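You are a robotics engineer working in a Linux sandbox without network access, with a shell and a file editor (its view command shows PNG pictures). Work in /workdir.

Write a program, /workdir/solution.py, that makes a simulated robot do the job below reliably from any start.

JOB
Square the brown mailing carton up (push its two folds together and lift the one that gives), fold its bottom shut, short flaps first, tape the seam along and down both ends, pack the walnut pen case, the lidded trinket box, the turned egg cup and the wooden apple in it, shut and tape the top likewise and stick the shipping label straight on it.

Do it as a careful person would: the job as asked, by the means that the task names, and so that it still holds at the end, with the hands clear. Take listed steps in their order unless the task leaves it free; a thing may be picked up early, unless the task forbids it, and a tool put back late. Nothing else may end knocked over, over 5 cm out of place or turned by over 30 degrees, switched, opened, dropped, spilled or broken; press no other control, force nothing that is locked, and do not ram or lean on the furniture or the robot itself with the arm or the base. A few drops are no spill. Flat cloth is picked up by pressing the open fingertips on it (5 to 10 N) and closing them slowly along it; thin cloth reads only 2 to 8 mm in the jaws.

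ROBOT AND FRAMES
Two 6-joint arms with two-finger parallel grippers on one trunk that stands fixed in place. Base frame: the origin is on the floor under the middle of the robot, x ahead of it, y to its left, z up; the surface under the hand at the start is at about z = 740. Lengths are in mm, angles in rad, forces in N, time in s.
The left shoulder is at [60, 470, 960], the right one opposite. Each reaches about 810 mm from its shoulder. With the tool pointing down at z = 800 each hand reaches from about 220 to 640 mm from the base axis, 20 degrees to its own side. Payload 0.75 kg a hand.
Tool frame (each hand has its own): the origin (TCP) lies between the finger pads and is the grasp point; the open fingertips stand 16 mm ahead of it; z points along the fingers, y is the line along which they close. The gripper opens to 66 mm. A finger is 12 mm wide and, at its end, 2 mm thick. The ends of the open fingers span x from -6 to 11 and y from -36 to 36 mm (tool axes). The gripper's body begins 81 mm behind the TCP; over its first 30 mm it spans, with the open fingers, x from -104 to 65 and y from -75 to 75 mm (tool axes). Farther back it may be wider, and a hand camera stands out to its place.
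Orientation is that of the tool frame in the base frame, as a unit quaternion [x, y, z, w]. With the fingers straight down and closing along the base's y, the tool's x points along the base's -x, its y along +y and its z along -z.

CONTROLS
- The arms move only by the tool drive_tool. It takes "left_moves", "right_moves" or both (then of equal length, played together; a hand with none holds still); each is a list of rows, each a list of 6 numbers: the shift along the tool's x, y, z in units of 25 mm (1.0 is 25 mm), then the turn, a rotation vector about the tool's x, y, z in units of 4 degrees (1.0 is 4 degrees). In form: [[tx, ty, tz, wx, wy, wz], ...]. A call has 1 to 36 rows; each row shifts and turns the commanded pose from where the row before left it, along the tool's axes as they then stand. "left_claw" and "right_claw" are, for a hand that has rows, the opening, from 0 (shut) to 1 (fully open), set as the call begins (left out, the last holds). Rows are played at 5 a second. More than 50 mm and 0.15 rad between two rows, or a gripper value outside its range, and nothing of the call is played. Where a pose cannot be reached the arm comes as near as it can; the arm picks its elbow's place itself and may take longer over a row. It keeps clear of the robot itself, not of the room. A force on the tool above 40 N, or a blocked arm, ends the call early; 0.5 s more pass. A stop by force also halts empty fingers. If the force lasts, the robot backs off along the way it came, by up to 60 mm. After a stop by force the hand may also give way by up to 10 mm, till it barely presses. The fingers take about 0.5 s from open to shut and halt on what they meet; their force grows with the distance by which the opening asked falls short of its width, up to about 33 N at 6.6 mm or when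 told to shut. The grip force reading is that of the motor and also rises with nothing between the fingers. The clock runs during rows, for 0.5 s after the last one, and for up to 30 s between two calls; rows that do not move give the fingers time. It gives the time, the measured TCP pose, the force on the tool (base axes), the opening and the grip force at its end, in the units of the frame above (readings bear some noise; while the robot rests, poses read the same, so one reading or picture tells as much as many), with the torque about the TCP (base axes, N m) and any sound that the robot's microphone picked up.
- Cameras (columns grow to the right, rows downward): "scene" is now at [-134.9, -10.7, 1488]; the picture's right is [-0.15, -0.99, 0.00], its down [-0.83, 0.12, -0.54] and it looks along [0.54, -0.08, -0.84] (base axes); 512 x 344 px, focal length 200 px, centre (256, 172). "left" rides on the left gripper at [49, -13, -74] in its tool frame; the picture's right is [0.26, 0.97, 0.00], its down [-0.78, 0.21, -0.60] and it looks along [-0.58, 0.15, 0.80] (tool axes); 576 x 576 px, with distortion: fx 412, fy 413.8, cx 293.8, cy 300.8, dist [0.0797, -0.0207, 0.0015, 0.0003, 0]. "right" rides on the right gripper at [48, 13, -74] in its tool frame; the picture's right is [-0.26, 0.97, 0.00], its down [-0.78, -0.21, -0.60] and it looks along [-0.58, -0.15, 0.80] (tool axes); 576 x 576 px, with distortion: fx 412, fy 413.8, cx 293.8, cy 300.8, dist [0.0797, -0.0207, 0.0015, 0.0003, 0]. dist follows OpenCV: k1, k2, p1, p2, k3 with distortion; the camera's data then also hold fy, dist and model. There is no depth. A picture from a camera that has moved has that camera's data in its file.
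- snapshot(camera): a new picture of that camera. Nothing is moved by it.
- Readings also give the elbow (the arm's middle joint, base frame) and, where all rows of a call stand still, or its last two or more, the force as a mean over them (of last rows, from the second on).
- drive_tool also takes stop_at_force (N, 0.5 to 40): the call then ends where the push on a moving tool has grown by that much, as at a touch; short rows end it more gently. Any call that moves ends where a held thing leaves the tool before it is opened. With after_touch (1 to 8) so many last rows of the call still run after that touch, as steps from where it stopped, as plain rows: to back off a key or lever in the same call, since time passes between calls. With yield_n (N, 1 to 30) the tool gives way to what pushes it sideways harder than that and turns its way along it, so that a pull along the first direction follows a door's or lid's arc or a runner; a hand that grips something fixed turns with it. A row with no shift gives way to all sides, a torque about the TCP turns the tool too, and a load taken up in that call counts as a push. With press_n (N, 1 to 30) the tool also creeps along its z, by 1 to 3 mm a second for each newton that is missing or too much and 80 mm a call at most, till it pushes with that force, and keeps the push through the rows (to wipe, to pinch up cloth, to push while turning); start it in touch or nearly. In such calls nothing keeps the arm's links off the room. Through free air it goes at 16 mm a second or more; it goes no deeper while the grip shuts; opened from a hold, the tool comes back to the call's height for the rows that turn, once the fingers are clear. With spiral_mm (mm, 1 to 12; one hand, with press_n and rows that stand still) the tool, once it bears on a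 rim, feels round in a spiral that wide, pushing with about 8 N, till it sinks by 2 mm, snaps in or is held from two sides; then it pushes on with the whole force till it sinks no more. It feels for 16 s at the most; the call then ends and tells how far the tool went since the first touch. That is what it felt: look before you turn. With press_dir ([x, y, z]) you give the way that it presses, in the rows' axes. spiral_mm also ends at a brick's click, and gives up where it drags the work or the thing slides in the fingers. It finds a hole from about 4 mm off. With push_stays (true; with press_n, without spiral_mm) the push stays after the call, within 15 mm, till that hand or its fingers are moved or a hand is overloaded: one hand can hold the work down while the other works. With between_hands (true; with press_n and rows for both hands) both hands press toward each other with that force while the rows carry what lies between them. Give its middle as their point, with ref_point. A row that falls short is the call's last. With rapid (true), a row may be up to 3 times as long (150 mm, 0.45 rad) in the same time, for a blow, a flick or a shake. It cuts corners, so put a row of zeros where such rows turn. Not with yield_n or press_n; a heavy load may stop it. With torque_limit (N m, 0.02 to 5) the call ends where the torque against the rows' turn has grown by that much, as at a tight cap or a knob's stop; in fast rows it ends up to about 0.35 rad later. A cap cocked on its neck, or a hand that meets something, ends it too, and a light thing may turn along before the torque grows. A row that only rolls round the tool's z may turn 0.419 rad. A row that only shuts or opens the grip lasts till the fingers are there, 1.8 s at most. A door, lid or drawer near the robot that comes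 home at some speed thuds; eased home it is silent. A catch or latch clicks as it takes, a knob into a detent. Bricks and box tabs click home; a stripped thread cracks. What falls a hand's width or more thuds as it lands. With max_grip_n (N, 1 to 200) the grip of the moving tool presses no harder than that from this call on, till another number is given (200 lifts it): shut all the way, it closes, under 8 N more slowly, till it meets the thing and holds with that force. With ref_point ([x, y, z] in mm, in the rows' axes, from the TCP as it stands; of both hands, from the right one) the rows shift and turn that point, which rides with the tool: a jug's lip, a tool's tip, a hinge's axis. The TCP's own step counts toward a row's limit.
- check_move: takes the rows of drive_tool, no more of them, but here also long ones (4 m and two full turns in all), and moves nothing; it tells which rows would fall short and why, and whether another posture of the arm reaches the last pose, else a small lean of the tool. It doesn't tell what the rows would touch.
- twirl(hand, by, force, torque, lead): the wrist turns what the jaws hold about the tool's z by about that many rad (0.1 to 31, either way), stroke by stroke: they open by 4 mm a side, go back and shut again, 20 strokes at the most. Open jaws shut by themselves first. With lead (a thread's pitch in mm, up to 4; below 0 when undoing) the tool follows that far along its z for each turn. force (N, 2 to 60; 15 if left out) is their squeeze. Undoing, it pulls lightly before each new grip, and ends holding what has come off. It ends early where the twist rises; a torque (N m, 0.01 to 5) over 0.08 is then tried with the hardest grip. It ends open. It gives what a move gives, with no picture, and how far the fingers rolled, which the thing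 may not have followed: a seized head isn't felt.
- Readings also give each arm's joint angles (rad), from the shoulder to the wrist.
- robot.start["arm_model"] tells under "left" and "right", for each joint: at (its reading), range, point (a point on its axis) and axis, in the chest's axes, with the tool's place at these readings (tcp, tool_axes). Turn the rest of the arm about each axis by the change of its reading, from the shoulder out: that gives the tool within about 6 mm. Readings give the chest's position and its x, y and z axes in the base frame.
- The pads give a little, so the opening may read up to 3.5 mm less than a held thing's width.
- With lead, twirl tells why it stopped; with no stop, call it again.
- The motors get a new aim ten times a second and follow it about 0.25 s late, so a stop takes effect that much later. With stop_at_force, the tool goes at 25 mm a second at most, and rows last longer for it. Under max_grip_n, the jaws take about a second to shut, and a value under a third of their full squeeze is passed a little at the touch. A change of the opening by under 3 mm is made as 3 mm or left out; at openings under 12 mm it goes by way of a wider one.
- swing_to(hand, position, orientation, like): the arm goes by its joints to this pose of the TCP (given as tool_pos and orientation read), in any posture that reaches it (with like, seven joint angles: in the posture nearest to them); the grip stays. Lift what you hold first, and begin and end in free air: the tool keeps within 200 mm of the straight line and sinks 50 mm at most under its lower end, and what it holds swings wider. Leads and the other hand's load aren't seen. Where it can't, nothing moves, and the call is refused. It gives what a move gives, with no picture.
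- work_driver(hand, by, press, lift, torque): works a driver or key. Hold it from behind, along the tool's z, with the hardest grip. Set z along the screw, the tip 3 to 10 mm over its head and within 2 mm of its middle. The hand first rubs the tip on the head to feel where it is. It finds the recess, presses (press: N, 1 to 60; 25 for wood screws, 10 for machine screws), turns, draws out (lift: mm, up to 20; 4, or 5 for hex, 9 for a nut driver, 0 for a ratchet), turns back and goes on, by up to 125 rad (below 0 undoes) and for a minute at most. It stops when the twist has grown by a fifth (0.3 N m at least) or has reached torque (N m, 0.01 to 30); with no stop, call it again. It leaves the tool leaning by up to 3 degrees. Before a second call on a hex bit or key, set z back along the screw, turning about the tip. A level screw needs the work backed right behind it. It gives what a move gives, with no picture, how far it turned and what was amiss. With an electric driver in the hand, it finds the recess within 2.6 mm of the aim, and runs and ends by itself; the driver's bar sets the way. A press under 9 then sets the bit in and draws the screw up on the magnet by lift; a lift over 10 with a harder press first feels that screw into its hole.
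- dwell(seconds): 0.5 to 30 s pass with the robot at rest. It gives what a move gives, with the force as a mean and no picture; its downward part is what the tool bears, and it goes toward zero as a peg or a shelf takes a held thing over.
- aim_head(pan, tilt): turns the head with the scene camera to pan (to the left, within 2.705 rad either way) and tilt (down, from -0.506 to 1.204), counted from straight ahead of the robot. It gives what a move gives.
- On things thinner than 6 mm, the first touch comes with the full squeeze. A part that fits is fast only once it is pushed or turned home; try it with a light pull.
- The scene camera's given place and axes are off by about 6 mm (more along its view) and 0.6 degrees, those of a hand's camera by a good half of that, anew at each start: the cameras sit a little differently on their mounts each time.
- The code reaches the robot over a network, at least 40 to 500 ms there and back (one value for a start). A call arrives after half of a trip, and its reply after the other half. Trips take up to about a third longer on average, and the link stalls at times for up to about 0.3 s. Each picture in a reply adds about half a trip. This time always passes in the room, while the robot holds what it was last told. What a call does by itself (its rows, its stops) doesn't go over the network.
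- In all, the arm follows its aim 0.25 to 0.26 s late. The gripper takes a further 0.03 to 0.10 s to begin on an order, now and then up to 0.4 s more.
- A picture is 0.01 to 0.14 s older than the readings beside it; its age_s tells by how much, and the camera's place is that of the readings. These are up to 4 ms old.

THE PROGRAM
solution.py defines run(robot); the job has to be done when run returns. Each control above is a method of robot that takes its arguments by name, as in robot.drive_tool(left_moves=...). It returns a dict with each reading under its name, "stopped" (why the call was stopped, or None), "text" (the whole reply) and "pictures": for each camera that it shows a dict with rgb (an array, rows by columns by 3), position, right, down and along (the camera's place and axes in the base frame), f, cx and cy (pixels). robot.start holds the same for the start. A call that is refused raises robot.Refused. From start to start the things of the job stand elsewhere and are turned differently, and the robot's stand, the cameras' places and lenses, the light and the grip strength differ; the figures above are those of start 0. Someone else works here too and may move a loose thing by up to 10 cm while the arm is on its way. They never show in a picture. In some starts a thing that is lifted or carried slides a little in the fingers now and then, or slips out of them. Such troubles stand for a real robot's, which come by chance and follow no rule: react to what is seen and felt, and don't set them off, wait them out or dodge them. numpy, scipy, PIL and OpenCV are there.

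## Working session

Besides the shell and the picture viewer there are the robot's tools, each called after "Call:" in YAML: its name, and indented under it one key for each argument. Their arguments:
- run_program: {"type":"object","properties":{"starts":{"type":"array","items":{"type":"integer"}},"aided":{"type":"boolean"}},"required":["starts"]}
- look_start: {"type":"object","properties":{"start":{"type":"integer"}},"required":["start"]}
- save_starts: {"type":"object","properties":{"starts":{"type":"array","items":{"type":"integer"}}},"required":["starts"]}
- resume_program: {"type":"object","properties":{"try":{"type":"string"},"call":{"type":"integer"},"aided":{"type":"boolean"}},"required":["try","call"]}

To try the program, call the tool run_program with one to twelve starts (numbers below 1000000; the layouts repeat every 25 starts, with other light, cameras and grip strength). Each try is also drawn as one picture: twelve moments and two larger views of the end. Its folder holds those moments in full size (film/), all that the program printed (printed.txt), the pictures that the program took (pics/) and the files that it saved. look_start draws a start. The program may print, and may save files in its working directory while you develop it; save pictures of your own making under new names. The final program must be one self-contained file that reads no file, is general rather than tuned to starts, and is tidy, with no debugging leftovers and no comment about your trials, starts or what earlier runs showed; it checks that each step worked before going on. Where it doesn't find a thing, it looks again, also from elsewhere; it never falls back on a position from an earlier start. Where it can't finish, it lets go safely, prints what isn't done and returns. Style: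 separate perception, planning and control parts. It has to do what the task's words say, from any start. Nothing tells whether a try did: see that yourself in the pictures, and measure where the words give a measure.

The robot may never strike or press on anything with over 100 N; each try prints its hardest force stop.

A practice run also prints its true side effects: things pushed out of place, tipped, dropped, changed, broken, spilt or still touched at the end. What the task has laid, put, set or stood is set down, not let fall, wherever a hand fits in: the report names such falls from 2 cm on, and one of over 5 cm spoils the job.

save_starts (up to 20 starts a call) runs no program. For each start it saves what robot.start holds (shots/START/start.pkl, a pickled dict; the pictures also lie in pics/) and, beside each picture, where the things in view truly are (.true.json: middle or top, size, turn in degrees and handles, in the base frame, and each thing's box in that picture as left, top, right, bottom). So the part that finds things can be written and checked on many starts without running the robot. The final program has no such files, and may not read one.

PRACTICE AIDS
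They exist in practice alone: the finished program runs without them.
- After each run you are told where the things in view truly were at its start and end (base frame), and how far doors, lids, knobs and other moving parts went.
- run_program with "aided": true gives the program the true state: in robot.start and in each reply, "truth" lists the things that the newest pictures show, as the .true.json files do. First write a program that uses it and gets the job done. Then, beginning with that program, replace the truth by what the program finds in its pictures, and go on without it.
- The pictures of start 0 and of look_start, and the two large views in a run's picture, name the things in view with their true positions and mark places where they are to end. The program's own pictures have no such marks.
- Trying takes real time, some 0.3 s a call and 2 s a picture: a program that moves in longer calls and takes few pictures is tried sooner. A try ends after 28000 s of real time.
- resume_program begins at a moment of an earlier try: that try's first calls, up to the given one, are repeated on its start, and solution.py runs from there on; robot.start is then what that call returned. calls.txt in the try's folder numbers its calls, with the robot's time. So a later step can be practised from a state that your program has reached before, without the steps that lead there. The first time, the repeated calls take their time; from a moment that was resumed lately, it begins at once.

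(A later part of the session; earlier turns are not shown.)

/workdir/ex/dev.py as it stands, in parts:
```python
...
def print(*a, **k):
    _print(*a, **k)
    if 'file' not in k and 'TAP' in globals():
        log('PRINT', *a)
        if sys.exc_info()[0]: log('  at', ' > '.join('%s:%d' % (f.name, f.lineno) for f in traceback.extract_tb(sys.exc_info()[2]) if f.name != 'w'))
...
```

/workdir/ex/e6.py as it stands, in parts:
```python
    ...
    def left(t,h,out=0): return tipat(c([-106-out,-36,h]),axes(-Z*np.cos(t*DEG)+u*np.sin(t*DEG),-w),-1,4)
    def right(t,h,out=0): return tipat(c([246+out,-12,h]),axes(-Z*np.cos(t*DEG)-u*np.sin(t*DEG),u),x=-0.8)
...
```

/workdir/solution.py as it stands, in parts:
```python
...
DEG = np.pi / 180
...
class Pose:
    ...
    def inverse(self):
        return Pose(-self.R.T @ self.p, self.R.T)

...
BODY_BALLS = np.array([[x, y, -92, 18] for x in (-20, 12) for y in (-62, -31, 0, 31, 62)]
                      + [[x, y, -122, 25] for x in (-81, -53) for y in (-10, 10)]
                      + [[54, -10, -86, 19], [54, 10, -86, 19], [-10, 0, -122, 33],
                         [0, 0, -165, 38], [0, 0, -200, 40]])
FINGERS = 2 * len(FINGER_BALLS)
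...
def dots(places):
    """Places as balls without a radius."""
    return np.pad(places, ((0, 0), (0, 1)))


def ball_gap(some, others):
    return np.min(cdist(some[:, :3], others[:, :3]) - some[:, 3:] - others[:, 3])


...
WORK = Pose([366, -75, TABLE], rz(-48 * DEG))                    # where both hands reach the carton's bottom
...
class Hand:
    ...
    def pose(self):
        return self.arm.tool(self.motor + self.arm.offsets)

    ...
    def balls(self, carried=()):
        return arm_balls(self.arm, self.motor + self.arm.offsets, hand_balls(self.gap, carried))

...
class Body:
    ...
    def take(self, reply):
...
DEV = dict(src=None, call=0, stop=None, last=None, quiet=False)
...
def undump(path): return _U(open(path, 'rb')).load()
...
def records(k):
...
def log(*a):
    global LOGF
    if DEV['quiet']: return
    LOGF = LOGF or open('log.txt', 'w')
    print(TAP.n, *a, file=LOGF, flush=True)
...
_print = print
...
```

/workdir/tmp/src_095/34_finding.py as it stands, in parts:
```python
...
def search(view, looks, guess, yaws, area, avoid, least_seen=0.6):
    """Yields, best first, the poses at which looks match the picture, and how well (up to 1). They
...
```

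```bash
cd /workdir && tools/mv.sh 096_182 255 299 | cut -c1-200; grep -n "^def release" -A36 src/62_handling.py; sed -n 1,60p src/46_planner.py
```

```text
255 begin:2200| l [247 21 960] lag [0 -3 -3] F [-1 2 1] gap 0
256 settle:2110| l [248 18 955] lag [-0 0 0] F [0 2 1] gap 0
257 settle:2110| r [450 -186 989] lag [-0 0 0] F [6 2 -1] gap 65
258 settle:2110| r [449 -186 991] lag [-0 0 -0] F [5 2 -2] gap 65
259 trace:2091| l [251 12 959] lag [1 -0 -0] F [-2 3 1] push [-0 0 0] gap 0| r [444 -179 992] lag [0 -1 0] F [6 1 -2] push [0 0 -0] gap 65
260 trace:2091| l [258 7 962] lag [-0 -1 -0] F [-1 2 0] push [0 0 0] gap 0| r [438 -173 994] lag [0 -0 0] F [5 1 -1] push [-0 -0 0] gap 65
261 trace:2091| l [261 1 961] lag [1 -0 0] F [0 1 -2] push [0 -0 -0] gap 0| r [434 -167 995] lag [-1 1 0] F [6 1 -1] push [0 -0 0] gap 65
262 trace:2091| l [265 -4 963] lag [2 -0 -0] F [-2 3 -3] push [0 -1 0] gap 0| r [431 -165 996] lag [-3 4 0] F [8 1 0] push [-0 -0 1] gap 65
263 trace:2091| l [268 -8 964] lag [2 -0 -1] F [-3 3 -3] push [1 -1 -0] gap 0| r [426 -158 995] lag [-4 4 -0] F [8 -1 0] push [-1 1 1] gap 65
264 trace:2091| l [272 -12 963] lag [2 -1 -1] F [-4 4 -1] push [2 -2 -1] gap 0| r [419 -152 993] lag [-3 5 -0] F [8 -2 0] push [-2 2 0] gap 65
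265 trace:2091| l [279 -15 965] lag [-0 -2 -2] F [-3 6 1] push [3 -3 -2] gap 0| r [410 -140 990] lag [0 0 0] F [7 -1 1] push [-3 3 -0] gap 65
266 trace:2091| l [282 -20 962] lag [-1 -1 -1] F [-2 4 4] push [3 -5 -3] gap 0| r [404 -134 990] lag [1 0 -1] F [9 0 2] push [-2 4 0] gap 66
267 trace:2091| l [285 -23 960] lag [-1 -0 -2] F [-2 4 4] push [3 -6 -4] gap 0| r [398 -127 985] lag [1 0 0] F [6 0 1] push [-2 4 -0] gap 65
268 trace:2091| l [287 -27 956] lag [-0 -0 -1] F [-2 4 4] push [3 -6 -6] gap 0| r [392 -120 982] lag [1 -0 -0] F [5 0 1] push [-1 4 -0] gap 65
269 trace:2091| l [288 -29 951] lag [0 -1 0] F [-2 4 4] push [3 -6 -7] gap 0| r [388 -115 978] lag [0 0 -0] F [7 0 1] push [-1 5 -0] gap 66
270 trace:2091| l [290 -30 948] lag [0 -1 -0] F [-2 3 4] push [3 -7 -7] gap 0| r [385 -109 972] lag [-0 0 -0] F [6 0 2] push [-1 5 -1] gap 66
271 trace:2091| l [291 -32 944] lag [0 -0 0] F [-3 6 3] push [3 -8 -7] gap 0| r [380 -105 966] lag [0 1 -0] F [4 -2 1] push [-1 5 -1] gap 66
272 trace:2091| l [292 -34 939] lag [0 -0 1] F [-2 4 4] push [4 -8 -7] gap 0| r [373 -98 960] lag [2 -0 0] F [3 -1 0] push [-0 5 -1] gap 66
273 trace:2091| l [294 -34 937] lag [-0 -0 -0] F [-3 7 3] push [4 -8 -6] gap 0| r [371 -93 953] lag [0 -1 -0] F [-1 -5 4] push [-0 6 -1] gap 66
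274 trace:2091| l [295 -35 935] lag [-1 -0 -2] F [0 1 5] push [4 -9 -6] gap 0| r [369 -90 946] lag [0 -2 -1] F [3 -1 4] push [-0 5 -1] gap 66
275 trace:2091| l [295 -35 929] lag [-1 -0 -0] F [0 -1 5] push [3 -9 -8] gap 0| r [365 -87 935] lag [2 -2 1] F [0 -2 4] push [-0 4 -2] gap 65
276 trace:2091| l [295 -36 923] lag [-1 0 0] F [1 -1 5] push [3 -8 -8] gap 0| r [364 -86 925] lag [2 -1 2] F [-2 -4 4] push [0 4 -1] gap 65
277 trace:2091| l [295 -36 921] lag [-1 0 0] F [0 -1 4] push [3 -8 -8] gap 0| r [364 -85 924] lag [1 -1 0] F [-3 -4 3] push [0 3 0] gap 65
278 trace:2091| l [295 -36 921] lag [-1 0 0] F [1 -2 6] push [2 -8 -7] gap 0| r [364 -84 924] lag [0 -1 0] F [-3 -5 2] push [0 3 0] gap 65
279 trace:2091| r [362 -85 922] lag [-1 1 2] F [6 5 2] push [0 2 0] gap 65
280 trace:2091| r [361 -85 925] lag [-4 2 -1] F [5 2 -1] push [-0 2 2] gap 65
281 trace:2091| r [359 -86 925] lag [-7 5 -0] F [6 1 0] push [-1 2 1] gap 65
282 trace:2091| r [357 -86 924] lag [-9 8 -0] F [8 -1 0] push [-2 4 0] gap 65
283 trace:2091| r [352 -82 919] lag [-4 4 -0] F [5 -5 1] push [-4 6 0] gap 65
284 trace:2091| r [348 -78 914] lag [-0 0 0] F [5 -5 3] push [-4 7 0] gap 65
285 trace:2091| r [348 -77 912] lag [0 -0 -1] F [6 -5 4] push [-5 7 0] gap 65
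286 trace:2091| r [347 -77 912] lag [0 -0 -0] F [6 -6 5] push [-4 7 -0] gap 65
287 TEXT left hand out of reach, approached as far as the arm can: row 1 (row 1: the arm would meet the other arm; short by 25 mm and 017 rad)
287 fold_flaps:2830| l [286 -34 916] lag [0 0 0] F [-1 0 2] gap 0
287 PRINT Trouble with the step 'fold the bottom shut': a move was stopped (out of reach).
287 at attempt:3286 > <lambda>:3191 > fold_flaps:2830 > move:2061 > follow:2025
287 PRINT failed at call 287
288 release:2497| r [344 -76 910] lag [3 -1 1] F [-2 0 4] gap 65
289 claw:2122| r [344 -76 909] lag [3 -1 1] F [-2 0 5] gap 65
290 release:2508| r [357 -93 968] lag [-9 15 28] F [0 -7 -30] gap 65
291 park:2219| r [312 -470 1180] lag [0 0 3] F [2 0 2] gap 65
293 release:2497| l [290 -33 927] lag [-3 -1 -10] F [-1 2 2] gap 0
294 claw:2122| l [290 -33 927] lag [-3 -1 -10] F [0 3 2] gap 0
295 release:2508| l [261 -2 987] lag [0 -1 -0] F [1 -4 -1] gap 0
296 park:2219| l [331 330 1189] lag [0 -4 -2] F [0 0 -1] gap 0
297 claw:2122| l [331 330 1191] lag [1 -4 -3] F [0 0 -2] gap 65
299 snap scene bbf=0 fbf=-1 lbf=57 rbf=59
299 SIGHT tape gun None True [465 -601] 4 err [0 1] -0 age 73 0s
116:def release(cell, hand):
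117-    """Frees a hand from whatever it was doing: it sets down what it holds, opens and draws back.
118-    Only the label, which can't be put back, is kept."""
119-    body = cell.body
120-    hand.point = np.zeros(3)
121-    if hand in cell.parked():
122-        return
123-    body.press({hand: 0 * Z}, 2)
124-    if hand.held:
125-        body.claw(0, hand)    # a stop may have halted fingers that are empty
126-    if hand.held and hand.gap < THINGS[hand.held[0]].width - 12:
127-        name, held = hand.held
128-        cell.things[name] = on_table(*(hand.pose @ held).p[:2], (hand.pose @ held).yaw)
129-        hand.held, hand.load = None, 0
130-        cell.fallen |= {name} & set(ITEMS)
131-    if not hand.held:
132-        body.claw(max(hand.gap + 8, 24) if hand.gap > 0.5 else 0, hand)
133-    if not hand.held or hand.held[0] == "peeled label":
134-        body.move({hand: hand.retreat(60, 25)}, 60)
135-    elif hand.held[0] == "tape gun":
136-        cell.has_slid(hand, 8)
137-        lay_gun(cell, cell.gun_place)
138-    else:
139-        name, held = hand.held
140-        spots = spots_for(cell, name, now=hand.aim @ held)
141-        way = cell.planner().putting(hand.arm, THINGS[name], held.inverse(), spots, cell.carton_blocks())
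142-        if not way:
143-            raise Failed(f"there is no place to set the {name} down")
144-        put_down(cell, way)
145-
146-
147-def gun_room(cell):
148-    """The room that it takes to lift the gun where it lies."""
149-    way = cell.planner(["tape gun", *ITEMS]).taking_gun(cell.things["tape gun"])
150-    return swept_room([way], [part for pose in way[1:] for part in GUN.blocks_at(pose @ GUN_GRIP.inverse())])
151-
152-
# ======================================================================================
# Planning: the hands' ways for each part of the job
# ======================================================================================


def possible(plan, *arguments):
    """Whether plan finds a way."""
    try:
        plan(*arguments)
        return True
    except Failed:
        return False


class Planner:
    """Chooses ways for the two arms among the given blocks. Raises Failed where there is none."""

    def __init__(self, left, right, blocks):
        self.left, self.right, self.blocks = left, right, list(blocks)

    def way(self, what, arms, options, gap, parts=(), carried=(), enough=25.0):
        """The best of options (cost, poses, detail) for one of the arms, clear of parts too."""
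        room, options = Room(self.blocks + list(parts)), list(options)
        ways = [best_way(arm, options, gap, room, carried, enough) for arm in arms]
        if not any(ways):
            raise Failed(f"there is no room or reach to {what}")
        return max(filter(None, ways), key=lambda way: min(way.room, enough) - way.cost)

    def viewing(self, arms, target, distance, directions, parts):
        """A pose, if there is one, from which a hand's camera sees target, in one of the directions from it."""
        ways = []
        for arm in arms:
            options = [(k, [looking(arm, target + distance * unit(direction), target, up, 22 * DEG)], None)
                       for k, direction in enumerate(directions) for up in (Z, X, -X, Y, -Y)
                       if abs(unit(direction) @ up) < 0.95]
            ways.append(best_way(arm, options, FULL_GAP, Room(self.blocks + parts), enough=40))
        return max(filter(None, ways), key=lambda way: min(way.room, 40) - way.cost, default=None)

    # ---- the carton

    def sliding(self, start, goal, lean=FLAT_LEAN):
        """The open fingertips that press the carton flat and take it from start to goal: on its middle, or to
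        turn it, on its end."""
        x, across = (75 + SHORT * np.cos(lean), X) if start.apart(goal)[1] > DEG else (SHORT / 2, Y)
        spots = [tip_at(np.array([x, 0, 11]), axes(-Z, sign * across)) for sign in SIGNS]
        options = [(0, [(start @ spot).backed(55 + SHORT * np.sin(lean)), start @ spot, goal @ spot], None) for spot in spots]
        return self.way("slide the carton", [self.right, self.left], options, FULL_GAP)

    def squaring(self, place, lean=2):
        """The ways of the hand that stops the left fold and of the one that lifts the right, from lean on."""
        stop = [stop_pose(place, lean, 18, 70), stop_pose(place, lean), stop_pose(place, 90), stop_pose(place, 90).backed(170)]
        first = fold_pose(place, lean).shifted(8 * place.R[:, 0])
        lift = ([first.shifted(70 * Z), first] + [fold_pose(place, each) for each in (25, 50, 78) if each > lean]
                + [fold_pose(place, 78, 5), fold_pose(place, 90, 35)] + [overfold_pose(place, each) for each in (90, 115, 145)])
        return [self.way("stop the left fold", [self.left], [(0, stop, None)], 0),
                self.way("lift the right fold", [self.right], [(0, lift, None)], FULL_GAP)]

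    def standing_up(self, carton):
        """A pinch of the lying carton's upper wall that stands it at the place of work."""
        goal = at_work(carton)
```

```bash
cd /workdir && cat ex/dev.py | head -120; cat tmp/a9.py | head -30; cat src/42_routes.py | sed -n 1,90p
```

```text
# ---------------------------------------------------------------- development harness
import pickle, os, sys, json, time, glob, traceback
np.set_printoptions(precision=1, suppress=True, linewidth=220)
DEV = dict(src=None, call=0, stop=None, last=None, quiet=False)
class _P(pickle.Pickler):
    def persistent_id(s, o):
        if isinstance(o, Tap): return 'TAP'
        return o.__name__ if isinstance(o, type) and globals().get(o.__name__) is o else None
class _U(pickle.Unpickler):
    def persistent_load(s, n): return globals()[n]
def dump(o, path):
    with open(path, 'wb') as f: _P(f).dump(o)
def undump(path): return _U(open(path, 'rb')).load()
def rundir(k):
    a, _, b = str(k).partition('_'); return glob.glob('/workdir/runs/%03d_start%s' % (int(a), b or '*'))[0]
def chain(k):
    """[(folder, first own call, last call used)] from the oldest on"""
    out, upto = [], 10 ** 9
    while k is not None:
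        d = rundir(k); m = json.load(open(d + '/parent.json')); out.insert(0, (d, m['call'], upto)); k, upto = m['src'], min(upto, m['call'])
    return out
def records(k):
    R = {}
    for d, a, b in chain(k):
        with open(d + '/rec.pkl', 'rb') as f:
            while True:
                try: r = pickle.load(f)
                except Exception: break
                if r[0] <= b: R[r[0]] = r[1:]
    return R
def packed(rep):
    rep = dict(rep)
    if rep.get('pictures'): rep['pictures'] = {k: dict(p, rgb=cv2.imencode('.png', np.asarray(p['rgb']), [cv2.IMWRITE_PNG_COMPRESSION, 1])[1]) for k, p in rep['pictures'].items()}
    return rep
def unpacked(rep):
    rep = dict(rep)
    if rep.get('pictures'): rep['pictures'] = {k: dict(p, rgb=cv2.imdecode(p['rgb'], 1)) for k, p in rep['pictures'].items()}
    return rep
class Ended(BaseException): pass
LOGF = None
def log(*a):
    global LOGF
    if DEV['quiet']: return
    LOGF = LOGF or open('log.txt', 'w')
    print(TAP.n, *a, file=LOGF, flush=True)
class Tap:
    def __init__(s, robot, rec):
        s.r, s.rec, s.n, s.T, s.t, s.W = robot, rec, 0, {}, 0, Pose(); s.Refused = robot.Refused
        s.start = unpacked(rec[0][2]) if rec else robot.start; s.f = open('rec.pkl', 'wb'); s.note(s.start); s.warned = 0
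        if not rec: pickle.dump((0, 'start', {}, packed(s.start)), s.f)
    def note(s, rep):
        s.t = rep.get('time', s.t)
        for t in rep.get('truth') or []: s.T[t['name'].replace('brown mailing carton', 'c').strip()] = dict(t, n=s.n)
    def __getattr__(s, k):
        if k.startswith('__'): raise AttributeError(k)
        def f(**a):
            if s.n < DEV['call']:
                s.n += 1; name, args, rep = s.rec[s.n]
                same = name == k and set(args) == set(a) and all(np.shape(a[x]) == np.shape(args[x]) and (isinstance(a[x], str) or np.allclose(a[x], args[x], atol=.02)) for x in a)
                if not same:
                    print('REPLAY DIVERGES at', s.n, name, k); raise Ended
                if isinstance(rep, str): raise s.Refused(rep)
                rep = unpacked(rep)
            else:
                if DEV['stop'] and s.n >= DEV['stop']: raise Ended
                try: rep = getattr(s.r, k)(**a)
                except s.Refused as e:
                    s.n += DEV.get('refused_counts', 1); log('REFUSED', k, e); pickle.dump((s.n, k, a, str(e)), s.f); raise
                s.n += 1; pickle.dump((s.n, k, a, packed(rep)), s.f); s.f.flush()
            s.note(rep)
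            if rep.get('stopped'): log('STOP', rep['stopped'])
            elif k != 'snapshot':
                for l in rep.get('text', '').split('\n'):
                    if l and 'joints allow' not in l and 'stops so far' not in l and not l.startswith(('time', 'left_', 'right_', 'chest', 'head pan')): log('TEXT', l[:160])
            else: log('snap', a['camera'], angles())
            return rep
        return f
def angles():
    return ' '.join('%s=%.0f' % (''.join(w[0] for w in k.split()[1:]), t['now']) for k, t in sorted(TAP.T.items()) if 'now' in t and k[:2] == 'c ' and t['n'] == TAP.n)
def where():
    f, out = sys._getframe(2), []
    while f and len(out) < 2:
        if f.f_code.co_name not in ('follow', 'move', 'press', 'w', 'travel', 'go', 'alone', '<listcomp>', '<dictcomp>', '<genexpr>', '<lambda>'): out.append('%s:%d' % (f.f_code.co_name, f.f_lineno))
        f = f.f_back
    return '<'.join(out)
def wrap_(cls, name, after):
    old = getattr(cls, name) if cls else globals()[name]
    def w(*a, **k):
        t = time.process_time()
        try: r = old(*a, **k)
        except Failed as e:
            after(e, time.process_time() - t, *a, **k); raise
        after(r, time.process_time() - t, *a, **k); return r
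    setattr(cls, name, w) if cls else globals().__setitem__(name, w)
def _follow(r, t, b, paths, *a, **k):
    log('t%.0f' % TAP.t, where(), *['| %s %s lag %s F %s push %s gap %.1f' % (h.name[0], h.pose(h.point), h.lag, np.round(h.force).astype(int), h.push, h.gap) for h in paths])
TRUE = {'tape gun': 'red tape gun', 'label': 'shipping label', 'trinket box': 'lidded trinket box', 'apple': 'wooden apple', 'pen case': 'walnut pen case', 'egg cup': 'turned egg cup'}
def _sight(r, t, c, name, view, *a, **k):
    T = TAP.T.get(TRUE[name]); P = c.things.get(name); e = ''
    if T and P and r is True:
        Q = TAP.W @ Pose(T['centre'], rz((T['yaw'] + 90 * (name == 'label')) * DEG)); s = THINGS[name].symmetry
        e = 'err %s %.1f age %d' % ((P.p - Q.p)[:2], wrap(P.yaw - Q.yaw, s) / DEG if s else 0, TAP.n - T['n'])
    log('SIGHT', name, view.hand, r, P and P.p[:2], P and round(P.yaw / DEG), e, '%.1fs' % t)
def carton_error(c):
    mine = np.array([b.pose.p for b in c.blocks()[::3]]); e = []
    for k in ('c', 'c right wall', 'c back wall', 'c left wall'):
        T = TAP.T.get(k)
        if T and T['n'] >= TAP.n - 3:
            d = mine - TAP.W(T['centre']); e.append(d[np.linalg.norm(d, axis=1).argmin()])
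    T = TAP.T.get('c')
    return 'err %s spread %.1f yaw %.1f' % (np.mean(e, 0), np.abs(e - np.mean(e, 0)).max(), wrap(c.pose.yaw - TAP.W.yaw - T['yaw'] * DEG, np.pi) / DEG) if e and T else ''
def _track(r, t, c, *h, **k):
    if isinstance(r, Failed): return log('TRACK FAILED', where())
    log('TRACK', where(), r.pose.p, 'yaw %.1f lean %.1f' % (r.pose.yaw / DEG, r.lean / DEG), np.round(r.flaps[0] / DEG), carton_error(r), '%.1fs' % t)
def _cal(r, t, c):
    if isinstance(r, Failed): return
    T = TAP.T.get('c')
    if T: TAP.W = c.carton.place @ on_table(*T['centre'][:2], T['yaw'] * DEG).inverse()
exec(open('solution.py').read()); DEV['quiet']=True; TAP=None; log=lambda *a:None
job=undump(glob.glob('runs/092_start166/ck_14*')[0])[1]; cell=job.cell; pl=cell.planner()
_print({n:p.p[:2] for n,p in cell.things.items()})
def way(what,arms,options,gap,*a,**k):
    if 'pinch' not in what: return Planner.way(pl,what,arms,options,gap,*a,**k)
    push=np.concatenate(pl.pushing_long(c,-55,24).balls); o=[]
    for cost,poses,_ in options:
        w=Way(arms[0],poses,gap,hand_balls(gap),Room(pl.blocks))
        o.append('%d/%d'%(max(w.room,-99),min(ball_gap(np.c_[P(BODY_BALLS[:,:3]),BODY_BALLS[:,3]],push) for P in poses[-3:-1])))
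    _print(c.pose.p[:2],*o)
pl.way=way
for xy in ((388,-83),(378,-83),(370,-80),(361,-80),(366,-75),(357,-68)):
    c=cell.carton.placed(Pose([*xy,cell.carton.pose.p[2]],WORK.R)); pl.pinching_long(c)
# ======================================================================================
# Planning: keeping clear
# ======================================================================================

# Balls (x, y, z, radius) that cover a finger, counted from its inner face, and the gripper's body.
FINGER_BALLS = np.array([[3.8, 2, 11, 5], [4, 4, 2, 9], [4, 7, -12, 13], [-7, 12, -28, 13],
                         [11, 12, -28, 13], [-15, 16, -45, 15], [15, 16, -45, 15],
                         [-8, 16, -68, 16], [8, 16, -68, 16]])
BODY_BALLS = np.array([[x, y, -92, 18] for x in (-20, 12) for y in (-62, -31, 0, 31, 62)]
                      + [[x, y, -122, 25] for x in (-81, -53) for y in (-10, 10)]
                      + [[54, -10, -86, 19], [54, 10, -86, 19], [-10, 0, -122, 33],
                         [0, 0, -165, 38], [0, 0, -200, 40]])
FINGERS = 2 * len(FINGER_BALLS)


def balls_in(part):
    """Balls that cover a block."""
    radius = max(part.size.min() * 0.62, 14.0)
    counts = np.ceil(part.size / (1.62 * radius)).astype(int)
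    grid = itertools.product(*[((np.arange(n) + 0.5) / n - 0.5) * s for n, s in zip(counts, part.size)])
    centres = part.pose(list(grid))
    return np.column_stack([centres, np.full(len(centres), radius)])


def hand_balls(gap, carried=()):
    """The gripper, and the blocks that it carries, as balls in the tool's frame."""
    finger = FINGER_BALLS + [0, gap / 2, 0, 0]
    return np.concatenate([finger, finger * [1, -1, 1, 1], BODY_BALLS, *map(balls_in, carried)])


def arm_balls(arm, q, balls):
    """The hand's balls and the links' in the room."""
    tool, points, _ = arm.chain(q)
    links = np.r_[np.linspace(points[0], points[2], 6)[3:], np.linspace(points[2], points[3], 8)[1:-1]]
    return np.r_[np.column_stack([tool(balls[:, :3]), balls[:, 3]]),
                 np.column_stack([links, np.full(len(links), 34.0)])]


def dots(places):
    """Places as balls without a radius."""
    return np.pad(places, ((0, 0), (0, 1)))


def ball_gap(some, others):
    return np.min(cdist(some[:, :3], others[:, :3]) - some[:, 3:] - others[:, 3])


class Room:
    """What has to be kept clear of: blocks, and the balls of an arm."""

    def __init__(self, blocks, other=None):
        self.centres = np.array([part.pose.p for part in blocks])
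        self.turns = np.array([part.pose.R for part in blocks])
        self.halves = np.array([part.size / 2 for part in blocks])
        self.rounding = np.array([[part.rounding] for part in blocks])
        self.other = other

    def clearance(self, balls):
        local = (balls[None, :, :3] - self.centres[:, None]) @ self.turns
        beyond = np.abs(local) - self.halves[:, None]
        x, y, z = beyond[..., 0] + self.rounding, beyond[..., 1] + self.rounding, beyond[..., 2]
        side = np.hypot(np.maximum(x, 0), np.maximum(y, 0)) + np.minimum(np.maximum(x, y), 0) - self.rounding
        distance = np.hypot(np.maximum(side, 0), np.maximum(z, 0)) + np.minimum(np.maximum(side, z), 0)
        least = np.min(distance - balls[:, 3])
        if self.other is not None:
            least = min(least, ball_gap(balls, self.other) - 10)
        return least


def plan_route(arm, balls, start, goal, room, held=None, margin=22.0):
    """Sets of joint angles from start to goal between which the arm keeps clear. An item that it holds
    (name, pose on the tool) is kept upright; the gun on edge, as it would twist in the fingers if flat."""
    reach = np.array([600, 600, 450, 250, 250, 150.0])

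    def clearance(q):
        leeway = 0.0
        if held and held[0] != "peeled label":
            upright = arm.tool(q).R[2] @ held[1].R[:, 2]
            leeway = 0.55 - abs(upright) if held[0] == "tape gun" else upright - np.cos(35 * DEG)
        return min(room.clearance(arm_balls(arm, q, balls)), margin + 150 * leeway)

    def length(corners):
        return sum(np.linalg.norm((b - a) * reach) for a, b in zip(corners, corners[1:]))

    ends = [(q, clearance(q) - 2) for q in (start, goal)]

    def free(a, b):
        count = int(length([a, b]) / 14) + 2
        for k in sorted(range(1, count + 1), key=lambda k: (k < count, -(k & -k))):
            q = a + (b - a) * k / count
```

```bash
cd /workdir && cat > tmp/b1.py <<'E'
exec(open('solution.py').read()); DEV['quiet']=True; TAP=None; log=lambda *a:None
import re
for d in sorted(glob.glob('runs/096_*')):
    s=d.split('start')[1]
    R=records('96_'+s)
    L=open(d+'/log.txt').read().split('\n')
    ends=[int(l.split()[0]) for l in L if re.match(r'\d+ t\d+ fold_flaps:2830',l)]
    for e in ends:
        first=min(int(l.split()[0]) for l in L if 'fold_flaps:2829' in l and e-14<int(l.split()[0])<e)
        P=np.array([R[k][2]['left_tool_pos'] for k in range(first-1,e)]); F=np.array([R[k][2]['left_force'] for k in range(first-1,e)])
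        Q=np.array([R[k][2]['left_joint angles'] for k in range(first-1,e)])
        _print(s,e,'left moved',np.linalg.norm(P-P[0],axis=1).round(1),'dq deg',(np.abs(Q-Q[0]).max(0)/DEG).round(1))
E
python3 tmp/b1.py
```

```text
165 318 left moved [0.  0.8 1.3 2.  3.6 4.4 5.5 7.  7.9] dq deg [0.5 0.2 0.  0.3 0.3 0.1 0.1]
165 787 left moved [0.  0.2 0.4 0.5 1.5 2.9 4.1 4.3] dq deg [0.3 0.3 0.  0.  0.2 0.1 0.4]
173 274 left moved [0.  2.1 2.5 3.  3.3 4.7 7.2 7.4 7.6] dq deg [0.5 0.2 0.  0.4 1.  0.7 1.1]
173 716 left moved [0.  0.4 0.6 0.8 2.9 4.8 5.1 5.3] dq deg [0.2 0.3 0.  0.2 0.4 0.1 0. ]
174 284 left moved [0.  1.2 1.5 1.9 2.1 3.  4.8 5.4 5.7] dq deg [0.4 0.2 0.  0.3 0.2 0.1 0.4]
174 771 left moved [0.  0.3 0.5 0.7 2.6 2.9 3.3 3.8] dq deg [0.2 0.4 0.  0.1 0.6 0.  1.6]
175 336 left moved [0.  2.2 2.6 3.1 3.7 4.8 7.6 8.5 9. ] dq deg [0.8 0.1 0.  0.3 0.1 0.1 0.7]
175 796 left moved [0.  0.5 0.8 1.  2.5 3.7 4.9 5.3] dq deg [0.2 0.3 0.  0.3 0.2 0.1 0.4]
176 335 left moved [0.  0.2 0.5 0.5 1.1 1.4 1.7 5.1 5.4] dq deg [0.4 0.1 0.  0.2 0.2 0.2 0.3]
176 840 left moved [0.  0.4 0.8 1.  2.1 4.4 5.2 5.5] dq deg [0.2 0.4 0.  0.2 0.2 0.1 0.4]
177 377 left moved [0.  1.2 1.3 2.7 4.8 5.4 7.  7.4 7.6] dq deg [0.8 0.1 0.  0.2 0.1 0.3 0.3]
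177 814 left moved [0.  0.1 0.4 0.7 2.9 3.2 4.3 4.7] dq deg [0.2 0.2 0.  0.3 0.5 0.  0.4]
178 386 left moved [0.  0.5 1.7 2.  2.3 4.1 7.  7.6 8. ] dq deg [0.7 0.1 0.  0.3 0.1 0.2 0.5]
178 857 left moved [0.  0.2 0.4 0.6 2.  3.6 4.2 4.6] dq deg [0.4 0.1 0.  0.1 0.5 0.  0.4]
179 298 left moved [0.  1.  1.  1.6 2.7 3.1 5.5 6.1 6.3] dq deg [0.5 0.2 0.  0.3 0.1 0.2 0.2]
179 758 left moved [0.  0.3 1.1 1.6 4.1 4.8 5.5 5.9] dq deg [0.3 0.2 0.  0.6 0.8 0.6 1.1]
180 348 left moved [0.  0.4 0.9 1.  1.6 2.  3.3 4.3 4.6] dq deg [0.4 0.  0.  0.3 0.3 0.1 0.3]
180 807 left moved [0.  0.1 0.5 1.1 1.5 2.2 3.1 3.4] dq deg [0.2 0.1 0.  0.4 1.  0.1 1.3]
181 328 left moved [ 0.   3.5  3.9  4.3  5.4  7.  10.5 11.6 11.7] dq deg [1.2 0.3 0.  0.2 0.2 0.  0.9]
181 786 left moved [0.  0.5 0.6 1.2 3.2 3.7 3.9 4.2] dq deg [0.3 0.1 0.  0.  0.4 0.2 0.2]
182 287 left moved [0.  1.3 1.6 2.6 3.9 5.  6.2 6.8 7.1] dq deg [0.6 0.  0.  0.5 0.1 0.  0.5]
182 340 left moved [0.  0.7 0.9 0.9 1.2 2.2 4.8 5.4 5.6] dq deg [0.4 0.1 0.  0.4 0.1 0.  0.5]
182 790 left moved [0.  0.3 0.5 1.  2.4 4.3 5.4 5.7] dq deg [0.2 0.3 0.  0.5 0.1 0.3 0.4]
182 864 left moved [0.  0.3 0.7 0.9 3.6 4.9 5.3 5.4] dq deg [0.2 0.3 0.  0.3 0.1 0.1 0.3]
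183 301 left moved [0.  0.3 0.8 1.1 1.1 1.2 1.9 3.3 4.6] dq deg [0.2 0.1 0.  0.3 0.4 0.1 0.4]
183 748 left moved [0.  0.2 0.3 0.6 3.  4.  4.5 5.2] dq deg [0.4 0.3 0.  0.  0.3 0.2 0.4]
183 843 left moved [0.  0.4 0.7 1.2 1.9 3.6 4.  4.4] dq deg [0.1 0.3 0.  0.1 0.7 0.1 0.4]
183 936 left moved [0.  0.6 0.7 0.8 1.7 2.6 2.9 3. ] dq deg [0.2 0.1 0.  0.3 1.  0.2 1.3]
183 1029 left moved [0.  0.2 0.6 0.6 2.1 3.2 4.  4.2] dq deg [0.1 0.3 0.  0.1 0.1 0.  0.3]
```

```bash
cd /workdir && cat > tmp/b2.py <<'E'
exec(open('solution.py').read()); DEV['quiet']=True; TAP=None; log=lambda *a:None
import re
B={'rail':((-37,28),(-76,76),(-103,-81)),'motor':((-40,20),(-20,20),(-140,-103)),'cam':((43,65),(-25,25),(-97,-75)),'brk':((-104,-40),(-28,28),(-143,-100)),'wrist':((-35,35),(-35,35),(-200,-140))}
def pts(b): return np.array(list(itertools.product(*[np.linspace(lo,hi,int((hi-lo)/3)+2) for lo,hi in b])))
PT={k:pts(b) for k,b in B.items()}
def gap(A,C):
    best=(1e9,)
    T=C.inverse()@A
    for k,p in PT.items():
        q=T(p)
        for j,b in B.items():
            b=np.array(b); d=np.abs(q-b.mean(1))-(b[:,1]-b[:,0])/2
            dist=(np.linalg.norm(np.maximum(d,0),axis=1)+np.minimum(d.max(1),0)).min()
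            if dist<best[0]: best=(round(dist),k,j)
    return best
for d in sorted(glob.glob('runs/096_*')):
    s=d.split('start')[1]
    R=records('96_'+s)
    job=undump(sorted(glob.glob(d+'/ck_*'))[-1])[1]; c=job.cell
    L=open(d+'/log.txt').read().split('\n')
    ends=[int(l.split()[0]) for l in L if re.match(r'\d+ t\d+ fold_flaps:2830',l)]
    for e in ends:
        o=[]
        for k in range(e-14,e+1):
            c.body.take(R[k][2]); o.append(gap(c.left.pose,c.right.pose))
        c.body.take(R[e-1][2])
        _print(s,e,[x[0] for x in o],min(o)[1:], 'x axes', (WORK.R.T@c.left.pose.R[:,0]).round(),(WORK.R.T@c.right.pose.R[:,0]).round())
E
python3 tmp/b2.py
```

```text
165 318 [38, 27, 19, 10, 8, 8, 8, 2, 3, 2, 2, 2, 2, 2, 86] ('rail', 'rail') x axes [0. 1. 0.] [-0. -1. -0.]
165 787 [57, 41, 29, 20, 11, 8, 7, 4, 2, 2, 2, 2, 3, 4, 99] ('rail', 'rail') x axes [-0.  1. -0.] [ 0. -1. -0.]
173 274 [40, 29, 19, 6, 4, 7, 9, 2, 1, 1, 0, 0, 0, 0, 94] ('rail', 'rail') x axes [0. 1. 0.] [-0. -1. -0.]
173 716 [57, 39, 27, 18, 11, 8, 8, 4, 1, 1, 1, 2, 4, 5, 100] ('rail', 'rail') x axes [-0.  1.  0.] [-0. -1.  0.]
174 284 [35, 25, 17, 8, 7, 7, 8, 3, 2, 2, 2, 2, 3, 3, 89] ('rail', 'rail') x axes [0. 1. 0.] [-0. -1.  0.]
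174 771 [58, 41, 29, 21, 13, 7, 6, 4, 3, 2, 3, 3, 3, 3, 96] ('rail', 'rail') x axes [-0.  1. -0.] [ 0. -1.  0.]
175 336 [39, 27, 18, 8, 6, 6, 8, 5, 3, 3, 3, 3, 3, 3, 81] ('rail', 'rail') x axes [0. 1. 0.] [-0. -1. -0.]
175 796 [59, 42, 29, 18, 9, 8, 7, 6, 3, 3, 4, 4, 3, 4, 95] ('rail', 'rail') x axes [ 0.  1. -0.] [-0. -1. -0.]
176 335 [40, 28, 19, 10, 8, 7, 7, 4, 4, 3, 3, 3, 3, 3, 76] ('rail', 'rail') x axes [0. 1. 0.] [-0. -1.  0.]
176 840 [57, 39, 28, 18, 10, 9, 8, 5, 3, 3, 2, 4, 3, 3, 96] ('rail', 'rail') x axes [-0.  1.  0.] [ 0. -1.  0.]
177 377 [37, 26, 18, 7, 7, 6, 7, 3, 2, 3, 2, 2, 2, 2, 88] ('rail', 'rail') x axes [0. 1. 0.] [-0. -1. -0.]
177 814 [57, 38, 27, 18, 10, 7, 6, 4, 2, 2, 2, 3, 4, 3, 97] ('rail', 'rail') x axes [-0.  1.  0.] [ 0. -1.  0.]
178 386 [38, 28, 19, 10, 7, 7, 8, 8, 5, 5, 4, 4, 4, 5, 80] ('rail', 'rail') x axes [ 0.  1. -0.] [-0. -1.  0.]
178 857 [57, 40, 28, 20, 10, 6, 6, 5, 4, 4, 5, 4, 4, 4, 93] ('rail', 'rail') x axes [-0.  1.  0.] [ 0. -1. -0.]
179 298 [35, 25, 17, 8, 8, 8, 10, 5, 3, 3, 3, 3, 3, 3, 83] ('rail', 'rail') x axes [0. 1. 0.] [-0. -1. -0.]
179 758 [56, 39, 28, 20, 12, 9, 8, 3, 3, 3, 3, 3, 3, 3, 96] ('rail', 'rail') x axes [-0.  1. -0.] [ 0. -1. -0.]
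180 348 [38, 27, 17, 8, 6, 5, 5, 7, 4, 4, 4, 4, 4, 4, 77] ('rail', 'rail') x axes [ 0.  1. -0.] [-0. -1.  0.]
180 807 [58, 41, 28, 20, 12, 7, 6, 5, 4, 4, 4, 4, 4, 4, 91] ('rail', 'rail') x axes [-0.  1.  0.] [ 0. -1. -0.]
181 328 [37, 27, 18, 9, 6, 7, 9, 5, 2, 3, 2, 2, 3, 3, 86] ('rail', 'rail') x axes [ 0.  1. -0.] [-0. -1. -0.]
181 786 [57, 39, 27, 18, 9, 7, 7, 4, 4, 2, 3, 3, 4, 5, 96] ('rail', 'rail') x axes [0. 1. 0.] [ 0. -1.  0.]
182 287 [41, 30, 19, 9, 7, 7, 8, 4, 4, 4, 4, 4, 4, 4, 4] ('rail', 'rail') x axes [0. 1. 0.] [-0. -1. -0.]
182 340 [43, 31, 22, 13, 10, 10, 7, 5, 4, 4, 4, 4, 4, 4, 77] ('rail', 'rail') x axes [0. 1. 0.] [-0. -1. -0.]
182 790 [57, 39, 29, 21, 11, 7, 7, 4, 4, 4, 4, 4, 4, 4, 91] ('rail', 'rail') x axes [-0.  1.  0.] [ 0. -1. -0.]
182 864 [60, 43, 31, 22, 13, 12, 11, 5, 4, 4, 4, 4, 6, 6, 102] ('rail', 'rail') x axes [ 0.  1. -0.] [-0. -1. -0.]
183 301 [40, 29, 19, 10, 10, 9, 9, 5, 3, 3, 3, 3, 3, 4, 77] ('rail', 'rail') x axes [ 0.  1. -0.] [-0. -1.  0.]
183 748 [57, 39, 28, 21, 11, 9, 9, 6, 2, 2, 3, 3, 3, 3, 89] ('rail', 'rail') x axes [-0.  1. -0.] [ 0. -1.  0.]
183 843 [60, 42, 31, 22, 13, 10, 8, 6, 3, 3, 3, 3, 3, 3, 93] ('rail', 'rail') x axes [-0.  1.  0.] [-0. -1. -0.]
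183 936 [61, 41, 30, 21, 13, 10, 10, 5, 3, 2, 3, 3, 3, 3, 94] ('rail', 'rail') x axes [-0.  1.  0.] [ 0. -1.  0.]
183 1029 [60, 42, 30, 22, 13, 11, 10, 5, 3, 3, 3, 4, 4, 4, 98] ('rail', 'rail') x axes [0. 1. 0.] [-0. -1.  0.]
```

```bash
cd /workdir && ls runs/09[12]_*/rec.pkl 2>/dev/null | wc -l; cat > tmp/b3.py <<'E'
import re,glob,numpy as np
rows=[]
for d in sorted(glob.glob('runs/09[1267]_*')+glob.glob('runs/08[345]_*')):
    try: L=open(d+'/log.txt').read().split('\n')
    except: continue
    for i,l in enumerate(L):
        if 'WAY pinch the long flap' in l and 'TRACK' in L[i-1] and 'FAILED' not in L[i-1]:
            f=lambda s:np.array([float(x) for x in s.split()])
            m=re.search(r'\[(.*?)\] yaw (\S+) lean (\S+) \[.*?\] err \[(.*?)\]',L[i-1])
            if not m: continue
            p=f(m[1])-f(m[4]); yaw=np.radians(float(m[2]))
            sn=next(x for x in L[i::-1] if ' snap ' in x)
            k='t' if p[2]<820 else 'b'
            a=dict(re.findall(r'(\w+)=(-?\d+)',sn))
            r=next(x for x in L[i::-1] if '| r ' in x)
            m2=re.search(r'\| r \[(.*?)\] lag \[(.*?)\] F \[(.*?)\] push \[(.*?)\]',r); q=f(m2[1]); u=np.array([np.cos(yaw),np.sin(yaw),0])
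            rows.append((k,round((q-p)@u,1),round(q[2]-16-p[2],1),a.get('l%sf'%k),a.get('r%sf'%k),round(f(m2[4])@u,1),d[5:].replace('_start','_')))
for r in sorted(rows,key=lambda r:r[:2]): print(*r,end=' | ')
E
python3 tmp/b3.py
```

```text
24
b -2.7 29.9 100 102 -3.0 092_164 | b 0.1 31.8 100 98 -4.7 096_177 | b 1.6 34.3 100 97 -4.0 085_127 | b 1.6 34.2 99 100 -2.9 092_173 | b 1.7 34.3 98 97 -4.7 085_142 | b 2.8 36.4 95 101 -4.5 096_173 | b 3.2 35.4 95 102 -0.7 084_107 | b 3.6 34.5 91 102 -2.4 083_119 | b 3.7 36.9 95 101 -5.1 091_155 | b 3.9 33.2 91 103 -2.4 084_115 | b 5.3 32.7 91 104 -2.1 083_100 | b 5.3 32.6 95 104 -1.6 083_109 | b 5.6 33.0 96 103 -5.0 085_145 | b 5.8 34.5 90 102 -1.6 083_101 | b 5.9 35.4 91 102 -1.1 083_105 | b 6.0 32.1 88 104 -1.6 084_113 | b 6.2 32.2 83 103 -2.1 083_108 | b 6.4 32.3 88 105 -0.6 083_114 | b 6.5 31.8 91 104 -1.6 084_104 | b 7.1 34.7 98 97 -4.3 092_167 | b 7.2 34.2 96 98 -5.1 091_160 | b 7.4 34.5 85 103 -2.3 084_120 | b 7.5 33.5 98 102 -4.1 085_146 | b 7.6 34.0 98 98 -4.7 096_181 | b 7.7 34.3 96 100 -5.5 096_174 | b 7.8 33.9 87 102 -2.5 083_111 | b 8.0 35.3 97 99 -6.2 096_165 | b 8.1 31.9 82 105 -1.6 084_112 | b 8.1 32.6 100 98 -5.9 091_152 | b 8.4 34.7 85 103 -0.9 084_118 | b 8.4 33.6 80 103 -2.1 084_124 | b 8.9 33.7 78 104 -1.2 083_110 | b 9.0 35.3 98 97 -5.2 092_170 | b 9.3 31.9 100 100 -5.4 096_179 | b 10.4 32.2 83 105 -2.8 083_102 | b 10.4 32.9 100 96 -6.6 092_163 | b 10.5 33.8 98 98 -5.0 091_161 | b 10.8 34.2 97 103 -4.2 092_172 | b 10.9 35.3 96 103 -5.4 085_148 | b 11.0 33.4 86 104 -2.1 083_103 | b 11.1 35.0 98 98 -5.1 091_153 | b 11.7 33.3 98 100 -6.5 091_154 | b 11.8 35.5 94 101 -6.0 085_138 | b 12.0 32.9 69 103 -1.8 084_117 | b 12.3 33.5 98 102 -5.4 092_171 | b 12.7 33.4 78 104 -2.2 083_106 | b 12.7 34.7 67 104 -2.7 084_107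 | b 12.8 31.5 82 106 -1.5 084_116 | b 13.1 30.0 100 99 -7.1 085_131 | b 13.5 33.8 98 99 -6.4 096_175 | b 13.7 35.0 98 95 -7.2 092_169 | b 14.3 31.8 86 106 -1.3 084_122 | b 14.8 34.5 96 100 -5.3 091_157 | b 15.3 34.0 95 102 -5.8 085_125 | b 16.7 33.2 96 100 -5.5 092_162 | b 18.5 34.6 95 101 -6.9 092_166 | b 19.1 35.6 98 96 -7.3 096_182 | b 19.2 34.5 97 99 -7.1 096_176 | b 19.3 33.2 96 104 -7.1 091_151 | b 19.4 34.5 96 99 -7.2 091_150 | b 19.7 33.4 96 103 -6.8 092_168 | b 19.8 33.6 99 97 -6.8 096_178 | b 19.9 34.1 97 101 -6.4 091_159 | b 20.3 34.1 95 103 -6.2 085_147 | b 20.7 35.4 95 97 -7.0 096_183 | b 23.6 35.3 96 96 -7.4 091_158 | b 23.9 35.6 92 101 -7.4 085_135 | b 25.0 35.4 97 98 -6.5 096_180 | b 29.7 34.8 99 95 -9.2 085_147 | t -10.9 32.7 103 74 -2.7 096_183 | t -9.5 33.8 104 79 -2.7 092_162 | t -9.2 32.3 106 84 -1.2 092_164 | t -8.5 34.3 104 80 -2.8 096_179 | t -7.4 34.6 102 70 -2.7 096_183 | t -7.1 33.2 104 88 -1.4 085_127 | t -3.7 33.4 104 53 -4.9 096_183 | t -3.0 34.7 103 92 -0.3 083_109 | t -2.8 33.2 100 95 -2.6 096_183 | t -2.5 33.1 101 97 -0.6 084_112 | t -2.4 33.8 101 96 -0.6 083_119 | t -2.3 32.2 102 96 -3.5 085_125 | t -2.2 33.6 101 95 -3.4 096_175 | t -2.0 33.8 96 102 -1.5 084_104 | t -2.0 32.8 102 96 -2.0 091_152 | t -2.0 32.9 100 97 -2.6 096_177 | t -1.9 33.4 100 96 -2.3 085_142 | t -1.9 34.3 102 95 -3.0 091_151 | t -1.8 33.7 99 95 -2.7 091_158 | t -1.5 34.5 101 95 -2.3 091_153 | t -1.2 33.4 100 96 -1.9 096_181 | t -1.1 34.4 101 96 -0.6 084_118 | t -0.9 32.6 99 98 -2.9 091_161 | t -0.8 34.0 99 97 -2.4 096_174 | t -0.3 33.9 97 99 -1.7 092_170 | t -0.3 33.6 100 97 -2.9 096_176 | t -0.2 33.7 99 97 -2.8 091_150 | t -0.1 32.3 100 98 -1.8 091_154 | t -0.1 34.0 98 99 -3.2 092_171 | t -0.1 34.4 100 97 -2.5 096_165 | t -0.1 34.0 102 98 -1.4 096_173 | t 0.0 34.5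 98 98 0.1 083_102 | t 0.1 33.6 100 95 -2.4 083_111 | t 0.2 34.5 102 97 -1.8 091_155 | t 0.2 34.0 101 95 -2.6 091_157 | t 0.2 34.6 100 99 -1.6 092_173 | t 0.6 33.6 98 99 -1.3 084_116 | t 0.7 33.9 98 100 -1.9 085_145 | t 0.7 33.8 98 97 -3.1 091_160 | t 0.8 32.6 97 99 -1.1 083_108 | t 1.0 34.5 98 98 -1.0 083_101 | t 1.0 34.6 96 97 -3.7 085_131 | t 1.0 34.7 100 97 -2.2 085_146 | t 1.2 34.1 98 99 -2.2 091_159 | t 1.3 33.3 99 99 -0.4 084_115 | t 1.3 35.1 100 94 -3.0 092_163 | t 1.3 34.2 100 96 -2.7 096_182 | t 2.0 34.4 99 99 -1.7 085_148 | t 2.5 34.1 97 99 -2.8 085_138 | t 2.8 32.9 94 103 -0.7 083_100 | t 2.9 32.4 92 103 -1.0 083_110 | t 3.0 33.9 96 103 -0.8 083_103 | t 3.2 32.5 95 104 -0.5 084_107 | t 3.9 32.5 94 104 -0.5 083_114 | t 4.5 32.9 91 103 -1.0 083_106 | t 4.6 34.1 101 95 -4.2 092_168 | t 4.8 33.0 91 103 -1.1 084_124 | t 5.0 32.1 89 104 -1.6 084_113 | t 5.0 34.1 100 95 -3.4 092_166 | t 5.1 33.8 100 95 -4.5 096_178 | t 5.6 32.6 93 105 -0.7 083_105 | t 6.7 34.5 100 96 -3.8 085_147 | t 8.2 33.4 99 98 -5.0 085_135 | t 8.6 34.1 100 97 -5.2 096_180 | t 8.8 34.1 101 95 -4.6 096_182 | t 10.5 34.1 100 95 -5.7 092_166 | 
```

```bash
cd /workdir && grep -n "STAND" -A6 src/25_things.py | head -40; cat > tmp/b4.py <<'E'
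exec(open('solution.py').read()); DEV['quiet']=True; TAP=None; log=lambda *a:None
import re
B={'rail':((-37,28),(-76,76),(-103,-81)),'motor':((-40,20),(-20,20),(-140,-103)),'cam':((43,65),(-25,25),(-97,-75)),'brk':((-104,-40),(-28,28),(-143,-100)),'wrist':((-30,30),(-30,30),(-200,-140))}
def pts(b): return np.array(list(itertools.product(*[np.linspace(lo,hi,int((hi-lo)/6)+2) for lo,hi in b])))
PT={k:pts(b) for k,b in B.items()}; ALLP=np.concatenate(list(PT.values()))
def gap(A,C):
    best=(1e9,)
    T=C.inverse()@A
    for k,p in PT.items():
        q=T(p)
        for j,b in B.items():
            b=np.array(b); d=np.abs(q-b.mean(1))-(b[:,1]-b[:,0])/2
            dist=(np.linalg.norm(np.maximum(d,0),axis=1)+np.minimum(d.max(1),0)).min()
            if dist<best[0]: best=(round(dist),k,j)
    return best
out={}
for d in sorted(glob.glob('runs/%s_*'%sys.argv[1])):
    s=d.split('start')[1]
    R=records(sys.argv[1]+'_'+s)
    job=undump(sorted(glob.glob(d+'/ck_*'))[-1])[1]; c=job.cell
    W={}
    for l in open(d+'/log.txt'):
        m=re.match(r'(\d+) t\d+ (\S+)',l)
        if m: W[int(m[1])]=m[2]
    for k in W:
        if k<40 or isinstance(R[k][2],str) or 'left_tool_pos' not in R[k][2]: continue
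        c.body.take(R[k][2]); a,b=c.left.balls(),c.right.balls()
        if ball_gap(a,b)<5:
            g=gap(c.left.pose,c.right.pose); n=FINGERS+len(BODY_BALLS)
            f=min(ball_gap(a[:FINGERS],dots(c.right.pose(ALLP))),ball_gap(b[:FINGERS],dots(c.left.pose(ALLP))),ball_gap(a[:FINGERS],b[:FINGERS]))
            l=min(ball_gap(a[n:],b),ball_gap(b[n:],a))
            for kind,v in (('body',g[0]),('finger',round(f)),('link',round(l))):
                if v<9: out.setdefault((kind,W[k]),{}).setdefault(s,[]).append(v)
        for h in (c.left,c.right):
            p=h.pose(ALLP); dd=np.c_[p[:,0]-184,p[:,2]-824]; v=(np.linalg.norm(np.maximum(dd,0),axis=1)+np.minimum(dd.max(1),0)).min()
            if v<9: out.setdefault(('platform '+h.name,W[k]),{}).setdefault(s,[]).append(round(v))
            v=p[:,2].min()-740
            if v<9: out.setdefault(('table '+h.name,W[k]),{}).setdefault(s,[]).append(round(v))
for k,v in out.items(): _print(k,{s:min(x) for s,x in v.items()})
E
python3 tmp/b4.py 096
```

```text
180:STAND = [block([-400, -800, 770], [198, 800, 838]),      # what the robot keeps out of: its platform and shoulders
181-         *[block([60 - r, y - r, 826], [60 + r, y + r, top], 85) for y in (-470, 470) for r, top in ((115, 920), (85, 1000))]]
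182-UNSEEN = block([0, -900, TABLE], [900, 900, 850])        # what things may fill till they are found
183-
184-
185-def backdrop(front):
186-    """The room behind x = front, where the board with the instructions leans."""
('body', 'trace:2091<fold_flaps:2827') {'165': 8, '173': 5, '174': 7, '175': 6, '176': 7, '177': 6, '178': 6, '179': 8, '180': 5, '181': 6, '182': 7}
('body', 'trace:2091<fold_flaps:2829') {'165': 2, '173': 0, '174': 2, '175': 3, '176': 2, '177': 2, '178': 4, '179': 3, '180': 4, '181': 2, '182': 4, '183': 2}
('finger', 'trace:2091<fold_flaps:2829') {'165': 2, '173': 1, '174': 0, '175': 1, '176': 1, '177': -3, '178': 2, '179': -3, '180': 3, '181': 2, '182': 3, '183': 1}
('body', 'hold_shut:2914<tape:3255') {'165': -4, '175': -1, '176': -2, '179': -2, '181': -1, '183': -3}
('body', 'settle:2110<spread_flaps:2783') {'176': 8, '182': 5}
('body', 'settle:2110<begin:2201') {'180': 8, '182': 6}
('body', 'fold_flaps:2830<attempt:3286') {'182': 4}
('finger', 'fold_flaps:2830<attempt:3286') {'182': 3}
('body', 'release:2497<attempt:3286') {'182': 4}
('finger', 'release:2497<attempt:3286') {'182': 3}
('body', 'claw:2122<release:2506') {'182': 4}
('finger', 'claw:2122<release:2506') {'182': 3}
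('body', 'release:2508<attempt:3286') {'182': 6}
('body', 'begin:2200<spread_flaps:2781') {'182': 6}
('body', 'spread_flaps:2782<attempt:3286') {'182': 7}
('table left', 'settle:2110<take_label:3109') {'182': 9}
('table left', 'arrive:2116<take_label:3110') {'182': -1}
('table left', 'settle:2110<arrive:2119') {'182': 1}
```

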